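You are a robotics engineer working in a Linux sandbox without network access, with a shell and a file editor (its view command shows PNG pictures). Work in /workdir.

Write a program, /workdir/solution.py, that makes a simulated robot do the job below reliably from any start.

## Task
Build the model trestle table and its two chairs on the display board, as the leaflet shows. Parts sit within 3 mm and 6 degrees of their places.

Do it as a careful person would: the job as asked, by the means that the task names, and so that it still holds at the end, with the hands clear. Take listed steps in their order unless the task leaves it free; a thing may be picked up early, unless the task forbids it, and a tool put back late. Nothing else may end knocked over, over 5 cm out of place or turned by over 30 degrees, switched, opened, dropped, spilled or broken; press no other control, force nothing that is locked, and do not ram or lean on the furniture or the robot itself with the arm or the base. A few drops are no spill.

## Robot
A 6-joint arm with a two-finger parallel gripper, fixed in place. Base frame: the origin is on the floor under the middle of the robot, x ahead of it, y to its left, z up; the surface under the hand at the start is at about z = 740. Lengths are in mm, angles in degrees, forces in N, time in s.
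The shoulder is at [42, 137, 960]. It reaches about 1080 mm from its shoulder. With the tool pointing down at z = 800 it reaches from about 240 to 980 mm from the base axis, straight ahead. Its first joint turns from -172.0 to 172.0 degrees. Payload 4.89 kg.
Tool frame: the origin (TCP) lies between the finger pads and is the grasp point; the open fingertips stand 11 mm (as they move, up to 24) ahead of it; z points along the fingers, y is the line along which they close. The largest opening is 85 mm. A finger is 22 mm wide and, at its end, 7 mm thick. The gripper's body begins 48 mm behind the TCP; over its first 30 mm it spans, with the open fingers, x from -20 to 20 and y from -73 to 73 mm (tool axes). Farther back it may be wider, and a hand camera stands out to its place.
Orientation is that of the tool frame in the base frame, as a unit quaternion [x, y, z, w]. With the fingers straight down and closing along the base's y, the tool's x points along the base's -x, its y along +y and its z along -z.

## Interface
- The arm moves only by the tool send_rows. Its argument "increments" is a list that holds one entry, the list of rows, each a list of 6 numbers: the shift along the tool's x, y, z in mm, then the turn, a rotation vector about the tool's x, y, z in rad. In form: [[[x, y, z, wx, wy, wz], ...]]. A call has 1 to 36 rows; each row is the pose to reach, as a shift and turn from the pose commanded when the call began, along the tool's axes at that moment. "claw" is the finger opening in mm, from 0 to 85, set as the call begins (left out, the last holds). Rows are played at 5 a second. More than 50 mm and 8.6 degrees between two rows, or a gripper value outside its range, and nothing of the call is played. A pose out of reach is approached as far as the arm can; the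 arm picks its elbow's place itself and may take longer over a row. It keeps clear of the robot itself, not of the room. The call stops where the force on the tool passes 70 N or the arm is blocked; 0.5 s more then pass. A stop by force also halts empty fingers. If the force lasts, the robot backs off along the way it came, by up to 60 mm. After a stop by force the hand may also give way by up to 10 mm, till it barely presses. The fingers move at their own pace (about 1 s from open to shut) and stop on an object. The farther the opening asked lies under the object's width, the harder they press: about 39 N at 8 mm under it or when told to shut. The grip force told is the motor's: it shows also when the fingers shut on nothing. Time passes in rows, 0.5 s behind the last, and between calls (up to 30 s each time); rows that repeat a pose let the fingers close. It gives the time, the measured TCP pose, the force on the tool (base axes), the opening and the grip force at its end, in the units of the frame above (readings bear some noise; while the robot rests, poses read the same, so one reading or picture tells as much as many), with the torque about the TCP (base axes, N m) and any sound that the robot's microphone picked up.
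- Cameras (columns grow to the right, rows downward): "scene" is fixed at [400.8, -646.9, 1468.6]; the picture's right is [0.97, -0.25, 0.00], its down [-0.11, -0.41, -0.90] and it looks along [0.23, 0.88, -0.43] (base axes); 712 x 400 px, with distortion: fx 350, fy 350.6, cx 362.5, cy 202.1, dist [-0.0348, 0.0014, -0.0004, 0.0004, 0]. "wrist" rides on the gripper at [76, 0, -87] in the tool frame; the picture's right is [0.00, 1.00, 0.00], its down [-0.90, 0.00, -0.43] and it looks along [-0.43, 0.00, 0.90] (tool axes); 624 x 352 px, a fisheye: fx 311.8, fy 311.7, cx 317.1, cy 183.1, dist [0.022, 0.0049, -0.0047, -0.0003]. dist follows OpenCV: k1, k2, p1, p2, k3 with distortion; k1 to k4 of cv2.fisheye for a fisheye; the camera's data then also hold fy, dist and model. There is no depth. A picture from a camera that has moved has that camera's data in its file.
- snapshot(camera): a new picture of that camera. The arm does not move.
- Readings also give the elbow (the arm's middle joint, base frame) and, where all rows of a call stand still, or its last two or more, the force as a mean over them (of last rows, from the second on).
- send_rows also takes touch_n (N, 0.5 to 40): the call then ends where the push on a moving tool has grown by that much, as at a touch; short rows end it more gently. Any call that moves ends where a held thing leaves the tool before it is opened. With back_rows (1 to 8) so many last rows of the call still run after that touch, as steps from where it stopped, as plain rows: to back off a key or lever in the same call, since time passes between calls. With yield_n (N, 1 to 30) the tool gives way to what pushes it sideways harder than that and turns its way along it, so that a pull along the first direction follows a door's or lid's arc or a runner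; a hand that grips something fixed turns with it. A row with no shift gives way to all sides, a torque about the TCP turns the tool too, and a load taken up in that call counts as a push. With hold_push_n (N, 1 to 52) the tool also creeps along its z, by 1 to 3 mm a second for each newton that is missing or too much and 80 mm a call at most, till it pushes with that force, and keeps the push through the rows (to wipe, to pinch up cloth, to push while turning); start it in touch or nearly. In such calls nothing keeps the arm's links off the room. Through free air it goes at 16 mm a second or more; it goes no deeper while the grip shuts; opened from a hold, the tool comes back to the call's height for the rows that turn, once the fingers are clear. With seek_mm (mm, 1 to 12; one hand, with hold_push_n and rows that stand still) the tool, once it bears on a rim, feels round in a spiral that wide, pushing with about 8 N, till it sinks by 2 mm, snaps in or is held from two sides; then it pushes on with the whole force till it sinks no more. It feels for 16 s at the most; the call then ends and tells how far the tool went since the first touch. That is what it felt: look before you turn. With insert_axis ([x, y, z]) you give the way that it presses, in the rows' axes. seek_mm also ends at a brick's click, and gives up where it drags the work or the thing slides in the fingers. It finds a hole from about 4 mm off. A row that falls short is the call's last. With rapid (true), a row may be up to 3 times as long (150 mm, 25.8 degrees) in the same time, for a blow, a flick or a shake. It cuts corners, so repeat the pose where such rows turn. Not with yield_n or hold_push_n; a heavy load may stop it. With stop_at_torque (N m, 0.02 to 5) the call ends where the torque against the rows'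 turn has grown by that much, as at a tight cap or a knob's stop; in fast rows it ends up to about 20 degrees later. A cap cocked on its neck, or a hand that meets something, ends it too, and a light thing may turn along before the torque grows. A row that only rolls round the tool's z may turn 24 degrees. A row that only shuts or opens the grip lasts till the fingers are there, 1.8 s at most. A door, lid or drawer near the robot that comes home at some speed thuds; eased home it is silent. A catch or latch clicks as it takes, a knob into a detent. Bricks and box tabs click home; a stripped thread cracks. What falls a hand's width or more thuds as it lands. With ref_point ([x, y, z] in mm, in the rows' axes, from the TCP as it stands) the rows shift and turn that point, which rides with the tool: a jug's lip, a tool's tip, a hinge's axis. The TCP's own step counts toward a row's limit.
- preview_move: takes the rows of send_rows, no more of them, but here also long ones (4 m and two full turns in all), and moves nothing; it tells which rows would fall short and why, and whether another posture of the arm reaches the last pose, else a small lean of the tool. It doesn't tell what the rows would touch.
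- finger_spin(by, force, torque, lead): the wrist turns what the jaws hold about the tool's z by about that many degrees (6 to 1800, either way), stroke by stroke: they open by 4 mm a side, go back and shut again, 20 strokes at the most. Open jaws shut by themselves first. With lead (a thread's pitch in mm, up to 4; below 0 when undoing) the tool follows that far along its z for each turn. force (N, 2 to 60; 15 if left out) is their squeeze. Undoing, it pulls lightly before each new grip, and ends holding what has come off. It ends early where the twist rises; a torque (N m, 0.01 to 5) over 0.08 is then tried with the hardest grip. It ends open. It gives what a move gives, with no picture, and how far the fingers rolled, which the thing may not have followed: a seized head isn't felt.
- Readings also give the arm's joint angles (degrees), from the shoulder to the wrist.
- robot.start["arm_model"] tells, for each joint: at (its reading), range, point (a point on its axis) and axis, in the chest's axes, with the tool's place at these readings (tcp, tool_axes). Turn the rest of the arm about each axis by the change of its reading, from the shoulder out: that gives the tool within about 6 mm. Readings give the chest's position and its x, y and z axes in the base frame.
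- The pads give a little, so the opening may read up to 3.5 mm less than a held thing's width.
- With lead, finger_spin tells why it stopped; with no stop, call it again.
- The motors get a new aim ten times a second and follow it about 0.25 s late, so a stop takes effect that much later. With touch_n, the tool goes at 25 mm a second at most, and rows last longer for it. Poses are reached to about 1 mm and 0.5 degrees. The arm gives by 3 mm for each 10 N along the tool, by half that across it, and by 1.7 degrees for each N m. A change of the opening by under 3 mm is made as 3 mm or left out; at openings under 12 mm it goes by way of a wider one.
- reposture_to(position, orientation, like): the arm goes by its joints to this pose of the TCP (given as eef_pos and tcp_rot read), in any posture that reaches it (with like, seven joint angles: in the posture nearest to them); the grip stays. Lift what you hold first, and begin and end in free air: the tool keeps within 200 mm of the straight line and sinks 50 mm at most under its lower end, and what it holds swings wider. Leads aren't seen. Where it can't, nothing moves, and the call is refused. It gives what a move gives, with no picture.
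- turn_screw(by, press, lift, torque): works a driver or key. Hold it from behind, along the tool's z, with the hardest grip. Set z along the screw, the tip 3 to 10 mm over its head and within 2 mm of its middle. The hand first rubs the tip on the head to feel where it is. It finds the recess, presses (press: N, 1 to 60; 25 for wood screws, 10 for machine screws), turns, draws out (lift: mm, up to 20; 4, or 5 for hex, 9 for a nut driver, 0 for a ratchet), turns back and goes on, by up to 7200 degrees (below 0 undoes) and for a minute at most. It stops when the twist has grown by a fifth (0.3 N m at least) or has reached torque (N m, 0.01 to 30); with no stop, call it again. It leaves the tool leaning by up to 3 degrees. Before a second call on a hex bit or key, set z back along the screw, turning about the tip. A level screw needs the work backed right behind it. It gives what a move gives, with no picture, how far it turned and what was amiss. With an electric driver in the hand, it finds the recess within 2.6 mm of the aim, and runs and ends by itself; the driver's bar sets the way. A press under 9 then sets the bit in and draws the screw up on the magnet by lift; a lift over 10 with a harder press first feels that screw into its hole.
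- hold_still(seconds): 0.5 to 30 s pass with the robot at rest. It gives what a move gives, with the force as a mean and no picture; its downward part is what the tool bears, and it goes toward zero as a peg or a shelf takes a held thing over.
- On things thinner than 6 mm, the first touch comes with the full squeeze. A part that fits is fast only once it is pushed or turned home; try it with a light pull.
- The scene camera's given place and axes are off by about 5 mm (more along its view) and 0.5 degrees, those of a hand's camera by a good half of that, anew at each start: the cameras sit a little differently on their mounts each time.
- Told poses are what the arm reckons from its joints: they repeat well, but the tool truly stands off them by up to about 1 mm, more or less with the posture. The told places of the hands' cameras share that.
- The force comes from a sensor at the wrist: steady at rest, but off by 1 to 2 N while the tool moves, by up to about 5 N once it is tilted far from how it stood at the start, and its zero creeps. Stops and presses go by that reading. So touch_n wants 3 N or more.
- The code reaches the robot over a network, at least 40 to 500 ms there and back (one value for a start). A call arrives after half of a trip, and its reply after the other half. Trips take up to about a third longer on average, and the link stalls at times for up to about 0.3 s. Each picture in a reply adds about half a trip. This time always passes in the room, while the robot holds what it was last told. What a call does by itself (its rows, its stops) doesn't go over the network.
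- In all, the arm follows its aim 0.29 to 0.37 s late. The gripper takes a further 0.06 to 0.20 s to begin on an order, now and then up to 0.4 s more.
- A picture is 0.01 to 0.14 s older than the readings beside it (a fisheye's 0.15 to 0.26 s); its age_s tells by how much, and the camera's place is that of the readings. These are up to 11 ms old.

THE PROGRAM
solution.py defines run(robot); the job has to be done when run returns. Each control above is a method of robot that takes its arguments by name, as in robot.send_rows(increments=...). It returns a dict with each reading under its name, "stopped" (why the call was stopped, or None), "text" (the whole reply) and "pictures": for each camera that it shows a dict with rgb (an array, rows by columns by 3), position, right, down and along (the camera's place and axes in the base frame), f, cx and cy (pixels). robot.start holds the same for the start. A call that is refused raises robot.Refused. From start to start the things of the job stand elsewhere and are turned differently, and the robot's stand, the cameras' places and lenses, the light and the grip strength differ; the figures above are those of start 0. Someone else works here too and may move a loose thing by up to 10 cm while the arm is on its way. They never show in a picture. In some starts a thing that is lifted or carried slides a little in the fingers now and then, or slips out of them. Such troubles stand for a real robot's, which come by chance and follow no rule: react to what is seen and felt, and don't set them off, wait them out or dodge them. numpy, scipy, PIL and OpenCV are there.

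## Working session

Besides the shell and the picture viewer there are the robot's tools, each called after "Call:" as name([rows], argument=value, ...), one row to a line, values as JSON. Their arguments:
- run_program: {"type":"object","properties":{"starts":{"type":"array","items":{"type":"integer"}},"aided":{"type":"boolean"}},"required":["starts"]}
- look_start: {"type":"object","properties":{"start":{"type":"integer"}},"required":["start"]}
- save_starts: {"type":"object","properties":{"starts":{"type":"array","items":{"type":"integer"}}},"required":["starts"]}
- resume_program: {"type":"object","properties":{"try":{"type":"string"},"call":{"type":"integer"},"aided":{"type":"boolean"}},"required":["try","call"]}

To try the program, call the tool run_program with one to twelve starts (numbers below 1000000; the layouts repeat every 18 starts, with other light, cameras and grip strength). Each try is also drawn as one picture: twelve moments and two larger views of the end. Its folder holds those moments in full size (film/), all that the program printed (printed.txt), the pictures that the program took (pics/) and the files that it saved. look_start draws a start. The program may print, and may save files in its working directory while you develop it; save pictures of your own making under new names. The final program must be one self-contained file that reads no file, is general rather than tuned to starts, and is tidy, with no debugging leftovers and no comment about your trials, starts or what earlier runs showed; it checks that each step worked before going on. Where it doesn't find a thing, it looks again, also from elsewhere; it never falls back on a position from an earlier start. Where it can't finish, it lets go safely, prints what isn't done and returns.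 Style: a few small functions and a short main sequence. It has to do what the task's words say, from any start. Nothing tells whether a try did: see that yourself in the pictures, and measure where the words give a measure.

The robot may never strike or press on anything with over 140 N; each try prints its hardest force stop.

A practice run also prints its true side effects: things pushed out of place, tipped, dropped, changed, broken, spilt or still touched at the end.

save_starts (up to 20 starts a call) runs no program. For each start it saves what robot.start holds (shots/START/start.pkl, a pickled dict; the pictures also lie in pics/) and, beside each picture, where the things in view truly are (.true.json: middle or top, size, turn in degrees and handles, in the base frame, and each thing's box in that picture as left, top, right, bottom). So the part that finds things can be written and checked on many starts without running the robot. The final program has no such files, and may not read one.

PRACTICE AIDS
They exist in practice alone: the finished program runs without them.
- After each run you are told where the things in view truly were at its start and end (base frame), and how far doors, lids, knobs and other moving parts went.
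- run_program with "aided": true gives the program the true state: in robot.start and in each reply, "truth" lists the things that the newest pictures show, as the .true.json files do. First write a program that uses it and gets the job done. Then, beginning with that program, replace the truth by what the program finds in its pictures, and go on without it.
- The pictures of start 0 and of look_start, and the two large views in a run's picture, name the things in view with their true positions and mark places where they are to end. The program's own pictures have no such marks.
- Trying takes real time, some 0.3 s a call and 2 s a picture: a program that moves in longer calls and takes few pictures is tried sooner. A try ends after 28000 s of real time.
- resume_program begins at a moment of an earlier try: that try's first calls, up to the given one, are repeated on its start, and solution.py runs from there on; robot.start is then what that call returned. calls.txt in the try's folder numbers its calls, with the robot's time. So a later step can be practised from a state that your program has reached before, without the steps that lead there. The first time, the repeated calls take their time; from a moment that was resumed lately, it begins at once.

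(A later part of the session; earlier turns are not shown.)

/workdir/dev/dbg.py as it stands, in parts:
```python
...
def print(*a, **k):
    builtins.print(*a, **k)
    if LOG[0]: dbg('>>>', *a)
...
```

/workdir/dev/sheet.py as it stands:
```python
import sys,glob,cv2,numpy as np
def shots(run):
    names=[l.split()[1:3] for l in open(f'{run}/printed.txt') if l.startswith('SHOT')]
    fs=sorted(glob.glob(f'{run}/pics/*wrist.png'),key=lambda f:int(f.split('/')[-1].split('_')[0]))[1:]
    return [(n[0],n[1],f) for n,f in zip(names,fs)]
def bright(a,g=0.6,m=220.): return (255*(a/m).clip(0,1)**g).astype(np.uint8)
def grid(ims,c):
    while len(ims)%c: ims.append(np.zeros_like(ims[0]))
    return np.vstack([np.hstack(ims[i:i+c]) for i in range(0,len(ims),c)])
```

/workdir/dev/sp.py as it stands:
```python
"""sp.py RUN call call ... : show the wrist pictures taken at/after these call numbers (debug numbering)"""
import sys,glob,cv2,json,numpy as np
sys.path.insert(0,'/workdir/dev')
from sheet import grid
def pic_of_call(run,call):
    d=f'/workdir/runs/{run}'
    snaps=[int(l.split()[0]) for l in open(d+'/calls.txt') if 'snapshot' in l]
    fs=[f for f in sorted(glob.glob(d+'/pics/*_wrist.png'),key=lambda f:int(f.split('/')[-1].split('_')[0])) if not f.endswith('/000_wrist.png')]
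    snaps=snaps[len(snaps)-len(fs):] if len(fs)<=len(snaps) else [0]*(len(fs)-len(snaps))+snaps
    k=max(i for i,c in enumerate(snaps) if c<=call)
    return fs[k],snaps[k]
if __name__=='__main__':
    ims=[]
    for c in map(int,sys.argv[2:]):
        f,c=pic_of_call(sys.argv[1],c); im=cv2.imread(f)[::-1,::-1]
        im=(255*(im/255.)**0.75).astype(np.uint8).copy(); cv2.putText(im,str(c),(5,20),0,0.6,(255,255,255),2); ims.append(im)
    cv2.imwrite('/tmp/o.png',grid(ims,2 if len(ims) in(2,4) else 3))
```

```bash
cd /workdir && F='\] (fix|down|settle|pregrasp|held|under|in\?) '; echo "--- 58"; grep -Ev "$F" runs/024_start58/log.txt | cut -c1-130 | sed -n '/=== step 3/,$p' | head -64
```

```text
--- 58
[245] === step 3 cpu 104
[250] inspect seat [ 0.28 -2.65  1.02  2.27  1.09  5.51] 0.39 z -0.0 tilt 0.0
[250] plan seat [   0.      0.     27.56  127.29 -127.29    0.  ] 43 57.0 2.91 0.0
[255] grip 43 43.2 29.3 [-0.8 -0.5  1.3]
[258] SLID [ 0.7   0.16  1.82 -0.2   2.04  0.26] 0.08 0.63
[261] insert err [-0.01 -0.33  1.09  0.13  0.06  0.16] [-0.7 -0.7  4.4] [0.13, -0.09, 0.02]  None
[265] verify [-0.46  0.04 -2.43 -0.07 -0.18  0.07] 0.46 offset 2.57 home 0.4 0.09
[265] === step 4 cpu 106
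[270] inspect splat [-0.04 -0.14 -0.14 -0.16 -0.1  -0.25] 0.55 z 4.0 tilt 0.0
[270] plan splat [   0.      0.     53.03  127.29 -127.29    0.  ] 51.8 65.8 1.47 0.0
[275] grip 51.8 52.0 29.9 [-0.7 -1.1  1.3]
[277] INJECT at [ 745.28 -439.56  893.44]
[279] set down [ -3.76 184.27 -96.15  -0.37  -0.29  -0.11] dropped lost
[281] >>> the splat has slipped from the fingers
[290] >>> the splat is not where it was seen
[298] >>> the splat is not where it was seen
[306] stray [ 739.6  -448.02  762.08] 794 splat [ 732.86 -452.58  773.4 ] 72.38 0.65 True
[310] inspect splat [-1.34  1.95 -0.65  2.76  2.47  0.11] 0.37 z 4.0 tilt 0.0
[310] plan splat [   0.      0.     53.03  127.29 -127.29    0.  ] 51.8 65.8 1.48 0.0
[315] grip 51.8 52.0 30.0 [-1.3 -1.3  3.4]
[321] insert err [ 0.13  0.11 -0.25  0.01  0.36  0.22] [-0.3  0.3  2. ] [-0.03, -0.06, 0.04] row 13: the force on the tool None
[325] verify [-1.57 -0.81  0.2  -0.16  0.19 -0.14] 0.13 offset 1.8 home 0.1 0.04
[330] verify [-1.6  -0.99  0.   -0.43  0.72 -0.99] 0.14 offset 2.2 home 0.13 0.09
[334] >>> the splat is not where it was seen
[342] verify [-16.98  -7.98 -42.8  -99.25  -0.15  -1.27] 0.35 offset 133.0 home 0.09 0.17
[346] inspect splat [ 1.   -0.12  0.16 -0.52 -1.07  0.89] 0.39 z 15.32 tilt 99.77
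[371] inspect splat [-0.19 -1.6  -0.27 -1.15  0.   -0.13] 0.4 z 16.94 tilt 100.92
[371] aside splat [  0.   -17.84  38.22 -58.11  58.11  75.74] 65.8 15.92 to [ 373.75 -138.15    3.32] 89.98
[376] grip 51.8 52.0 29.5 [-0.4 -0.7  1.7]
[379] set down [-0.86  0.09 -2.35  0.16 -0.28  0.05] stopped in row 12: the force on the tool changed by as much  
[386] inspect splat [-0.32  1.94  0.36 -0.3   0.14  0.08] 0.5 z 3.33 tilt 90.0
[386] plan splat [  0.   -21.67  45.38 -87.26  87.26  55.59] 51.8 65.8 10.4 0.0
[391] grip 51.8 52.0 29.9 [-0.4  0.4  2.4]
[394] SLID [ 4.1  -0.02 -1.21  0.   -7.26  0.06] 0.44 0.54
[397] insert err [ 2.07 -0.39  1.51 -0.16  0.21 -0.21] [-1.1 -1.4  0.5] [0.14, -0.04, 0.27]  None
[401] verify [ 0.97  0.49 -1.78  0.17  0.14 -0.02] 0.1 offset 2.18 home 0.07 0.03
[406] verify [-0.75  0.2   0.02 -0.73  0.93  0.42] 0.13 offset 1.3 home 0.12 0.08
[410] >>> the splat is not where it was seen
[418] verify [ -1.62   1.59 -46.14 -93.77  -0.07  -3.02] 0.29 offset 134.8 home 0.08 0.05
[422] inspect splat [ 0.85 -6.11  2.59 -8.92 -1.39  0.59] 0.37 z 17.83 tilt 102.71
[447] inspect splat [ 0.05 -2.42  0.14 -2.92 -0.13  0.58] 0.38 z 20.16 tilt 105.63
[447] aside splat [  0.   -18.71  34.27 -50.54  50.54  79.34] 65.8 15.9 to [ 373.75 -138.15    3.32] 89.98
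[452] grip 51.8 52.0 30.5 [-0.5  0.   2.4]
[455] set down [-0.59  0.09 -1.09 -0.02 -0.03 -0.26] stopped in row 13: the force on the tool changed by as much  
[462] inspect splat [ 0.31  0.95  0.15 -0.05 -0.84  0.03] 0.49 z 3.33 tilt 90.0
[462] plan splat [  0.   -21.67  45.38 -87.26  87.26  55.59] 51.8 65.8 10.4 0.0
[467] grip 51.8 52.0 30.1 [-0.1  0.9  2. ]
[473] insert err [ 1.48 -0.31  1.35 -0.21 -0.16 -0.11] [-0.8 -1.4  1. ] [0.18, 0.04, 0.28]  None
[477] verify [ 0.06  1.16 -2.93  0.17 -0.39  0.18] 0.08 offset 3.3 home 0.06 0.03
[482] verify [-0.63  0.17  0.53  0.24 -0.55 -0.77] 0.09 offset 1.55 home 0.08 0.05
[486] >>> the splat is not where it was seen
[494] inspect splat [ 1.52 -0.63  4.07 -5.34  0.95 -0.54] 0.32 z 13.8 tilt 0.0
[494] plan splat [   0.      0.     51.03  127.29 -127.29    0.  ] 51.8 65.8 1.48 0.0
[498] >>> the fingers met something beside the splat
[504] >>> the splat is not where it was seen
[512] stray [ 808.1  -208.92  770.12] 3532 splat [ 849.23 -244.44  784.8 ] 95.27 0.44 True
[516] inspect splat [ 0.94  0.46 -2.29 -0.69 -0.06  0.2 ] 0.63 z 23.76 tilt 72.46
[516] plan splat [ 29.24   0.    44.67 173.88  -0.   -46.59] 6.6 20.6 11.37 0.0
[521] grip 6.6 7.1 33.5 [-0.3  1.3  1.6]
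[527] insert err [ -8.1   -0.18 -14.14   0.13  -0.02   0.34] [-0.4  1.6  2.7] [-0.16, -0.04, -0.09] row 4: the force on the tool  
[530] insert err [ -7.89  -0.52 -14.29  -0.29  -0.06  -0.27] [-0.1  1.5  2.9] [-0.2, 0.02, -0.09] row 4: the force on the tool  No
[533] insert err [ -8.96   0.39 -13.66   0.18   0.17  -0.25] [-1.1  0.6  2.9] [-0.13, -0.04, -0.1] row 5: the force on the tool  N
[536] insert err [ -7.03  -0.61 -14.61  -0.12  -0.18  -0.05] [-0.5  1.1  2.3] [-0.16, -0.03, -0.08] row 4: the force on the tool  
[539] insert err [ -7.68  -0.25 -13.77   0.1   -0.13   0.13] [-0.7  1.   2.2] [-0.14, -0.07, -0.1] row 4: the force on the tool  N
```

```bash
cd /workdir && grep -E "verify|under|=== step" runs/024_start58/log.txt | sed -n '1,40p' | cut -c1-110 | awk '{print}' | head -44; python dev/sp.py 024_start58 245 265 310 320 325 && cp /tmp/o.png /tmp/o1.png && python dev/sp.py 024_start61 203 266 271 && python -c "
import cv2,numpy as np
cv2.imwrite('/tmp/o.png',np.vstack([cv2.imread('/tmp/o1.png'),cv2.imread('/tmp/o.png')]))"
```

```text
[36] === step 0 cpu 34
[55] verify [ 0.05  0.07  0.16 -0.32 -0.06  0.08] 0.72 offset 0.55 home 0.7 0.21
[55] === step 1 cpu 40
[220] verify [-0.2   0.34  0.3   0.03  0.01 -0.  ] 0.69 offset 0.5 home 0.67 0.31
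[220] === step 2 cpu 100
[245] === step 3 cpu 104
[258] under frame [ 0.04 -0.02  0.   -0.   -0.    0.03] 0.65 tilt 0.0
[260] under frame [ 0.01 -0.01  0.   -0.   -0.    0.05] 0.66 tilt 0.0
[262] under frame [-0.   -0.35  0.    0.01 -0.   -0.06] 0.5 tilt 0.01
[265] under frame [-0.05  0.18  0.   -0.   -0.    0.1 ] 0.68 tilt 0.01
[265] verify [-0.46  0.04 -2.43 -0.07 -0.18  0.07] 0.46 offset 2.57 home 0.4 0.09
[265] === step 4 cpu 106
[318] under frame [ 0.01  0.19  0.   -0.01 -0.   -0.14] 0.75 tilt 0.01
[320] under frame [-0.04  0.06  0.01 -0.01 -0.    0.  ] 0.74 tilt 0.01
[322] under frame [ 0.15 -0.09  0.01 -0.    0.   -0.14] 0.72 tilt 0.02
[325] under frame [-0.04 -0.04  0.   -0.   -0.   -0.05] 0.6 tilt 0.02
[325] verify [-1.57 -0.81  0.2  -0.16  0.19 -0.14] 0.13 offset 1.8 home 0.1 0.04
[330] under frame [ 0.07  0.   -0.   -0.    0.   -0.12] 0.68 tilt 0.03
[330] verify [-1.6  -0.99  0.   -0.43  0.72 -0.99] 0.14 offset 2.2 home 0.13 0.09
[342] under frame [-0.17 -0.24 -0.02  0.   -0.   -0.03] 0.49 tilt 0.02
[342] verify [-16.98  -7.98 -42.8  -99.25  -0.15  -1.27] 0.35 offset 133.0 home 0.09 0.17
[394] under frame [-0.04  0.03  0.   -0.   -0.    0.01] 0.09 tilt 0.02
[396] under frame [ 0.03 -0.02 -0.    0.    0.    0.02] 0.07 tilt 0.02
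[398] under frame [0.14 0.   0.   0.   0.   0.02] 0.11 tilt 0.02
[401] under frame [ 0.07  0.01 -0.    0.   -0.   -0.06] 0.09 tilt 0.02
[401] verify [ 0.97  0.49 -1.78  0.17  0.14 -0.02] 0.1 offset 2.18 home 0.07 0.03
[406] under frame [ 0.1  -0.07  0.    0.    0.    0.02] 0.2 tilt 0.02
[406] verify [-0.75  0.2   0.02 -0.73  0.93  0.42] 0.13 offset 1.3 home 0.12 0.08
[418] under frame [ 0.07  0.05  0.    0.    0.   -0.01] 0.15 tilt 0.02
[418] verify [ -1.62   1.59 -46.14 -93.77  -0.07  -3.02] 0.29 offset 134.8 home 0.08 0.05
[470] under frame [ 0.12 -0.05 -0.    0.    0.    0.03] 0.11 tilt 0.02
[472] under frame [ 0.01  0.   -0.    0.   -0.   -0.  ] 0.09 tilt 0.02
[474] under frame [-0.15 -0.02  0.   -0.   -0.   -0.1 ] 0.11 tilt 0.02
[477] under frame [ 0.17  0.02  0.   -0.    0.   -0.03] 0.09 tilt 0.02
[477] verify [ 0.06  1.16 -2.93  0.17 -0.39  0.18] 0.08 offset 3.3 home 0.06 0.03
[482] under frame [-0.1   0.03  0.    0.   -0.    0.13] 0.22 tilt 0.02
[482] verify [-0.63  0.17  0.53  0.24 -0.55 -0.77] 0.09 offset 1.55 home 0.08 0.05
[524] under frame [ 0.04 -0.02 -0.    0.    0.    0.03] 0.2 tilt 0.02
[526] under frame [ 0.09  0.02 -0.    0.    0.    0.1 ] 0.23 tilt 0.02
[529] under frame [ 0.06  0.1  -0.   -0.    0.    0.14] 0.23 tilt 0.02
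```

View /tmp/o.png

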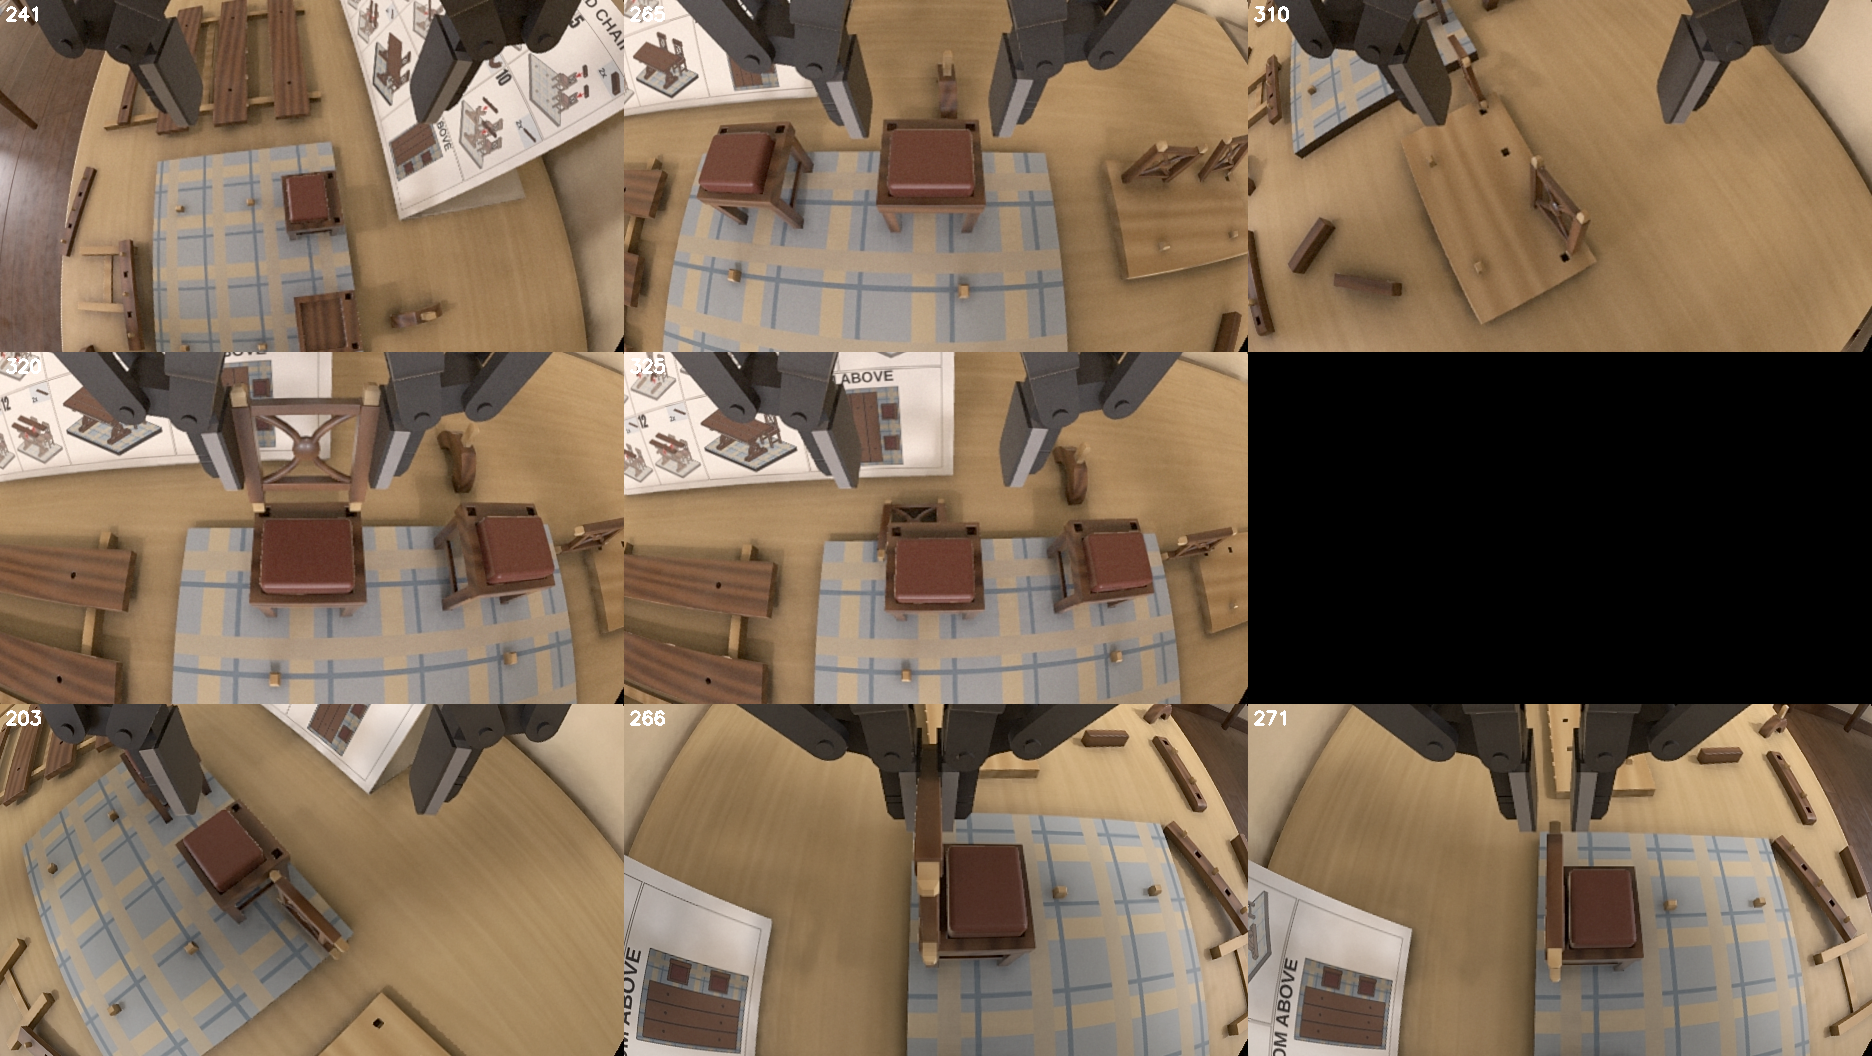

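```bash
cd /workdir/dev && cat > stats.py <<'E'
import sys,glob,re,collections,numpy as np
S=collections.defaultdict(lambda:collections.defaultdict(list))
for pat in sys.argv[1:]:
  for f in sorted(glob.glob(f'/workdir/runs/{pat}/log.txt')):
    kind=None; step=0; nheld=0
    for l in open(f):
        w=l.split()
        if len(w)<3: continue
        tail=l.split(']')[2].split() if l.count(']')>1 else []
        if w[1]=='===': step=int(w[3])
        if w[1] in('plan','aside'): kind=w[2]; after=False
        if w[1]=='insert': after=True
        if w[1]=='inspect': S['inspect'][w[2]].append(float(tail[0]))
        if w[1]=='pregrasp': S['pregrasp'][kind].append(float(tail[0]))
        if w[1]=='held': S['held after' if after else 'held'][kind].append(max(float(tail[0]),float(w[-1])))
        if w[1]=='under': S['under' if step<20 else 'under review'][w[2]].append(float(tail[0]))
        if w[1]=='verify' and step<20: S['verify'][kind].append(float(tail[0]))
for k,v in S.items():
    print(k)
    for kind,x in v.items(): print(f'   {kind:10s} n={len(x):3d} lowest',np.sort(x)[:6],'p25/50/90',np.percentile(x,[25,50,90]).round(2))
E
python stats.py '020_*' '021_*'
```

```text
inspect
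   frame      n= 28 lowest [0.46 0.5  0.51 0.51 0.53 0.53] p25/50/90 [0.54 0.58 0.7 ]
   seat       n= 24 lowest [0.46 0.5  0.5  0.52 0.54 0.56] p25/50/90 [0.56 0.61 0.71]
   splat      n= 24 lowest [0.43 0.43 0.44 0.44 0.45 0.46] p25/50/90 [0.46 0.5  0.55]
   crest      n= 47 lowest [0.43 0.43 0.44 0.44 0.45 0.45] p25/50/90 [0.5  0.61 0.74]
   upper      n= 26 lowest [0.49 0.5  0.51 0.51 0.54 0.55] p25/50/90 [0.55 0.62 0.74]
   foot       n= 21 lowest [0.59 0.6  0.6  0.61 0.63 0.64] p25/50/90 [0.64 0.67 0.71]
   lower      n= 21 lowest [0.47 0.48 0.49 0.52 0.53 0.55] p25/50/90 [0.55 0.59 0.68]
   stretcher  n= 10 lowest [0.53 0.53 0.57 0.57 0.59 0.6 ] p25/50/90 [0.57 0.6  0.7 ]
   bearer     n= 20 lowest [0.54 0.55 0.56 0.57 0.58 0.61] p25/50/90 [0.6  0.66 0.71]
   plank      n= 33 lowest [0.41 0.44 0.47 0.49 0.49 0.5 ] p25/50/90 [0.51 0.55 0.6 ]
pregrasp
   frame      n= 28 lowest [0.01 0.02 0.03 0.06 0.39 0.54] p25/50/90 [0.56 0.6  0.66]
   seat       n= 24 lowest [0.5  0.51 0.52 0.52 0.54 0.55] p25/50/90 [0.55 0.59 0.66]
   splat      n= 24 lowest [0.31 0.33 0.34 0.34 0.36 0.36] p25/50/90 [0.37 0.39 0.43]
   crest      n= 46 lowest [0.   0.12 0.12 0.13 0.13 0.14] p25/50/90 [0.5  0.6  0.76]
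   upper      n= 25 lowest [0.4  0.53 0.54 0.55 0.55 0.6 ] p25/50/90 [0.6  0.66 0.74]
   foot       n= 21 lowest [0.02 0.58 0.6  0.62 0.62 0.64] p25/50/90 [0.64 0.69 0.73]
   lower      n= 21 lowest [0.48 0.51 0.55 0.55 0.55 0.57] p25/50/90 [0.57 0.6  0.74]
   stretcher  n= 10 lowest [0.59 0.63 0.65 0.68 0.68 0.72] p25/50/90 [0.66 0.7  0.73]
   bearer     n= 20 lowest [0.54 0.56 0.57 0.59 0.63 0.63] p25/50/90 [0.63 0.65 0.7 ]
   plank      n= 33 lowest [0.31 0.31 0.35 0.35 0.38 0.38] p25/50/90 [0.42 0.54 0.65]
held
   frame      n= 48 lowest [0.57 0.57 0.59 0.59 0.6  0.6 ] p25/50/90 [0.65 0.68 0.73]
   seat       n= 48 lowest [0.46 0.51 0.54 0.63 0.63 0.63] p25/50/90 [0.7  0.76 0.83]
   splat      n= 48 lowest [0.45 0.46 0.47 0.47 0.47 0.47] p25/50/90 [0.5  0.51 0.55]
   crest      n= 52 lowest [0.52 0.53 0.56 0.58 0.6  0.63] p25/50/90 [0.65 0.71 0.79]
   foot       n= 40 lowest [0.66 0.69 0.69 0.7  0.71 0.71] p25/50/90 [0.72 0.74 0.79]
   lower      n= 40 lowest [0.41 0.42 0.44 0.47 0.48 0.48] p25/50/90 [0.52 0.57 0.67]
   stretcher  n= 20 lowest [0.73 0.75 0.75 0.75 0.75 0.76] p25/50/90 [0.76 0.79 0.8 ]
   upper      n= 40 lowest [0.47 0.48 0.49 0.5  0.5  0.51] p25/50/90 [0.55 0.62 0.73]
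   bearer     n= 40 lowest [0.59 0.61 0.61 0.62 0.63 0.63] p25/50/90 [0.65 0.68 0.8 ]
   plank      n= 60 lowest [0.49 0.51 0.52 0.53 0.54 0.55] p25/50/90 [0.6  0.66 0.76]
held after
   frame      n= 24 lowest [0.52 0.54 0.55 0.57 0.57 0.57] p25/50/90 [0.58 0.61 0.66]
   seat       n= 25 lowest [0.55 0.56 0.56 0.56 0.57 0.64] p25/50/90 [0.66 0.79 0.82]
   splat      n= 39 lowest [0.43 0.43 0.45 0.46 0.47 0.47] p25/50/90 [0.48 0.52 0.55]
   crest      n= 23 lowest [0.59 0.6  0.6  0.61 0.61 0.63] p25/50/90 [0.63 0.67 0.77]
   foot       n= 29 lowest [0.65 0.66 0.66 0.67 0.67 0.67] p25/50/90 [0.7  0.72 0.76]
   lower      n= 20 lowest [0.58 0.58 0.6  0.6  0.6  0.6 ] p25/50/90 [0.6  0.64 0.67]
   stretcher  n= 10 lowest [0.56 0.65 0.66 0.66 0.68 0.68] p25/50/90 [0.66 0.68 0.71]
   upper      n= 20 lowest [0.46 0.48 0.49 0.51 0.51 0.53] p25/50/90 [0.52 0.57 0.74]
   bearer     n= 20 lowest [0.6  0.6  0.61 0.62 0.63 0.65] p25/50/90 [0.64 0.68 0.81]
   plank      n= 30 lowest [0.57 0.57 0.59 0.61 0.62 0.63] p25/50/90 [0.65 0.68 0.74]
verify
   frame      n= 24 lowest [0.56 0.58 0.6  0.6  0.6  0.61] p25/50/90 [0.62 0.67 0.73]
   seat       n= 24 lowest [0.34 0.42 0.5  0.52 0.55 0.55] p25/50/90 [0.55 0.6  0.7 ]
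   splat      n= 24 lowest [0.43 0.45 0.47 0.48 0.48 0.49] p25/50/90 [0.49 0.53 0.6 ]
   crest      n= 22 lowest [0.52 0.54 0.55 0.55 0.57 0.59] p25/50/90 [0.59 0.66 0.77]
   foot       n= 20 lowest [0.68 0.68 0.69 0.69 0.7  0.7 ] p25/50/90 [0.7  0.72 0.78]
   lower      n= 20 lowest [0.55 0.56 0.6  0.63 0.64 0.65] p25/50/90 [0.65 0.7  0.78]
   stretcher  n= 10 lowest [0.74 0.79 0.79 0.83 0.83 0.83] p25/50/90 [0.8  0.83 0.86]
   upper      n= 20 lowest [0.65 0.68 0.69 0.69 0.69 0.69] p25/50/90 [0.69 0.73 0.76]
   bearer     n= 20 lowest [0.71 0.72 0.72 0.73 0.73 0.73] p25/50/90 [0.73 0.79 0.83]
   plank      n= 30 lowest [0.67 0.69 0.7  0.7  0.7  0.72] p25/50/90 [0.72 0.78 0.82]
under
   frame      n=208 lowest [0.41 0.51 0.52 0.52 0.52 0.52] p25/50/90 [0.58 0.62 0.7 ]
   splat      n= 97 lowest [0.33 0.33 0.34 0.38 0.38 0.38] p25/50/90 [0.43 0.48 0.57]
   foot       n= 80 lowest [0.48 0.49 0.5  0.5  0.5  0.52] p25/50/90 [0.59 0.62 0.72]
   lower      n=180 lowest [0. 0. 0. 0. 0. 0.] p25/50/90 [0.39 0.48 0.68]
   upper      n= 80 lowest [0. 0. 0. 0. 0. 0.] p25/50/90 [0. 0. 0.]
   bearer     n=300 lowest [0. 0. 0. 0. 0. 0.] p25/50/90 [0.   0.55 0.77]
under review
   frame      n= 20 lowest [0.46 0.5  0.51 0.51 0.55 0.56] p25/50/90 [0.56 0.63 0.73]
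   splat      n= 20 lowest [0.33 0.34 0.36 0.36 0.36 0.36] p25/50/90 [0.36 0.48 0.56]
   bearer     n= 60 lowest [0. 0. 0. 0. 0. 0.] p25/50/90 [0.   0.1  0.23]
```

```bash
cd /workdir && F='\] (fix|down|settle|held|under|in\?) '; for s in 64 65; do echo "--- $s"; grep -Ev "$F" runs/024_start$s/log.txt | cut -c1-130 | tail -16; done; echo --- 63;  grep -Ev "\] (fix|settle|held|under|in\?) " runs/024_start63/log.txt | cut -c1-130 | sed -n '/=== step 7/,$p' | head -24; python dev/sp.py 024_start63 $(grep -E "inspect crest" runs/024_start63/log.txt | tail -1 | tr -d '[]' | awk '{print $1-2, $1}')
```

```text
--- 64
[730] set down [222.77 168.85 -97.79   0.67   0.21 -90.55] dropped lost
[732] >>> the upper has slipped from the fingers
[741] >>> the upper is not where it was seen
[749] stray [596.91 389.91 825.94] 129 upper [609.24 400.13 820.58] 67.44 0.28 False
[774] stray [616.42 413.46 813.97] 42 upper [595.52 406.94 809.59] 56.32 0.33 False
[778] stray [391.58 286.17 793.78] 19 upper [329.7  345.01 754.97] 96.7 0.2 False
[803] stray [616.42 413.45 817.97] 51 upper [609.51 396.55 795.82] 98.17 0.32 True
[807] >>> the upper is not where it was seen
[815] stray [619.4  413.43 829.97] 49 upper [612.47 401.55 824.95] 53.34 0.25 False
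[840] stray [622.78 407.09 817.97] 25 upper [597.01 405.18 815.25] 46.66 0.22 False
[865] stray [614.3  415.58 813.98] 44 upper [595.52 406.94 811.19] 59.65 0.28 False
[869] stray [357.63 320.13 781.82] 42 upper [362.04 337.38 747.07] 166.93 0.59 False
[894] stray [616.42 413.45 817.97] 53 upper [594.46 405.1  815.44] 49.77 0.26 False
[898] stray [495.54 182.26 781.66] 9 upper [486.06 159.91 760.75] 65.42 0.05 False
[898] >>> stopped: no upper was found
[899] >>> not built in: upper, bearer, bearer, plank, plank, plank
--- 65
[669] INJECT at [505.01 506.35 866.32]
[671] set down [-108.36 -108.7   -88.28    0.17    0.04   59.61] dropped lost
[673] >>> the upper has slipped from the fingers
[682] >>> the upper is not where it was seen
[690] stray [490.65 498.1  822.23] 155 upper [488.2  512.53 810.38] 42.94 0.25 False
[715] stray [512.   518.76 818.28] 51 upper [500.21 506.16 810.65] 151.71 0.32 False
[719] stray [391.1  287.57 789.93] 23 upper [337.59 321.72 816.9 ] 97.78 0.16 False
[723] stray [501.4  177.25 793.92] 13 upper [476.03 190.22 738.03] 42.18 0.27 False
[748] stray [516.24 514.52 818.28] 30 upper [506.87 506.73 834.09] 65.1 0.33 False
[752] stray [386.9  291.85 749.93] 88 upper [349.44 308.39 748.58] 82.64 0.15 False
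[756] stray [452.64 230.31 769.93] 78 upper [447.46 212.46 749.69] 48.91 0.15 False
[781] stray [512.   514.52 818.27] 63 upper [505.16 509.92 815.99] 132.35 0.41 False
[785] stray [499.28 179.37 793.92] 25 upper [520.   141.   756.53] 78.3 0.14 False
[789] stray [439.89 238.78 789.92] 16 upper [369.41 293.66 749.07] 138.83 0.22 False
[789] >>> stopped: no upper was found
[790] >>> not built in: upper, bearer, bearer, plank, plank, plank
--- 63
[397] === step 7 cpu 97
[401] squared [-0.3   0.18 -0.44 -0.32  0.13  0.03] 10.1 [ 0.7  0.6 -0.2]
[408] inspect crest [ 0.35  0.32 -0.62  0.9  -1.   -0.41] 0.65 z 0.02 tilt 0.0
[408] plan crest [   0.      0.     22.46  127.29 -127.29    0.  ] 58.4 72.4 2.14 0.0
[411] pregrasp [-0.24  0.23 -0.01  0.   -0.    0.16] 0.71
[412] down [ 0.34  0.39 -0.41  0.16 -0.01 -0.24] [ 0.3 -0.7  0.2] None
[413] grip 58.4 58.7 37.4 [ 0.3 -0.7  0.4]
[415] STOP stopped in row 9: the held thing left the tool; the commanded pose is now the measured one
[415] set down [-144.9    45.2  -120.76    0.25    0.07   16.95] stopped in row 9: the held thing left the tool; the commande lost
[417] >>> the crest has slipped from the fingers
[426] squared [ 0.73  0.35  0.12 -0.36  0.03  0.18] 10.1 [0.9 0.2 0.5]
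[433] inspect crest [ -0.01   0.84  16.75 178.04   5.1    1.35] 0.45 z 5.15 tilt 90.0
[458] inspect crest [-0.01  0.    0.03  0.    0.19 -0.  ] 0.45 z 5.15 tilt 90.0
[458] aside crest [  0.   -16.26   1.2  -69.29  69.29  69.29] 72.4 13.15 to [-150.   -193.14    5.15] 89.96
[461] pregrasp [-0.8   0.    0.56 -0.    0.05  0.  ] 0.44
[462] down [-0.1  -0.59 -5.88  0.23  0.12 -0.01] [ 0.3 -0.6  0. ] stopped in row 12: the force on the tool changed by as much as w
[462] >>> the fingers met something beside the crest
[467] squared [ 0.22 -0.    0.22  0.3   0.12  0.28] 8.6 [ 0.5 -0.3  0.4]
[474] inspect crest [ 1.11 -0.   -0.65  0.   -0.48 -0.  ] 0.47 z 5.15 tilt 90.0
[499] inspect crest [-0.26  0.    0.22 -0.    0.5  -0.  ] 0.47 z 5.15 tilt 90.0
[499] >>> no way was found to move the crest aside
[503] squared [-0.25  0.49 -0.62 -0.23  0.34  0.28] 10.1 [0.8 0.2 0.2]
[510] inspect crest [ 0.27 -0.   -0.12  0.   -0.67  0.  ] 0.45 z 5.15 tilt 90.0
[535] inspect crest [-0.31  0.    0.14 -0.    0.66 -0.  ] 0.46 z 5.15 tilt 90.0
```

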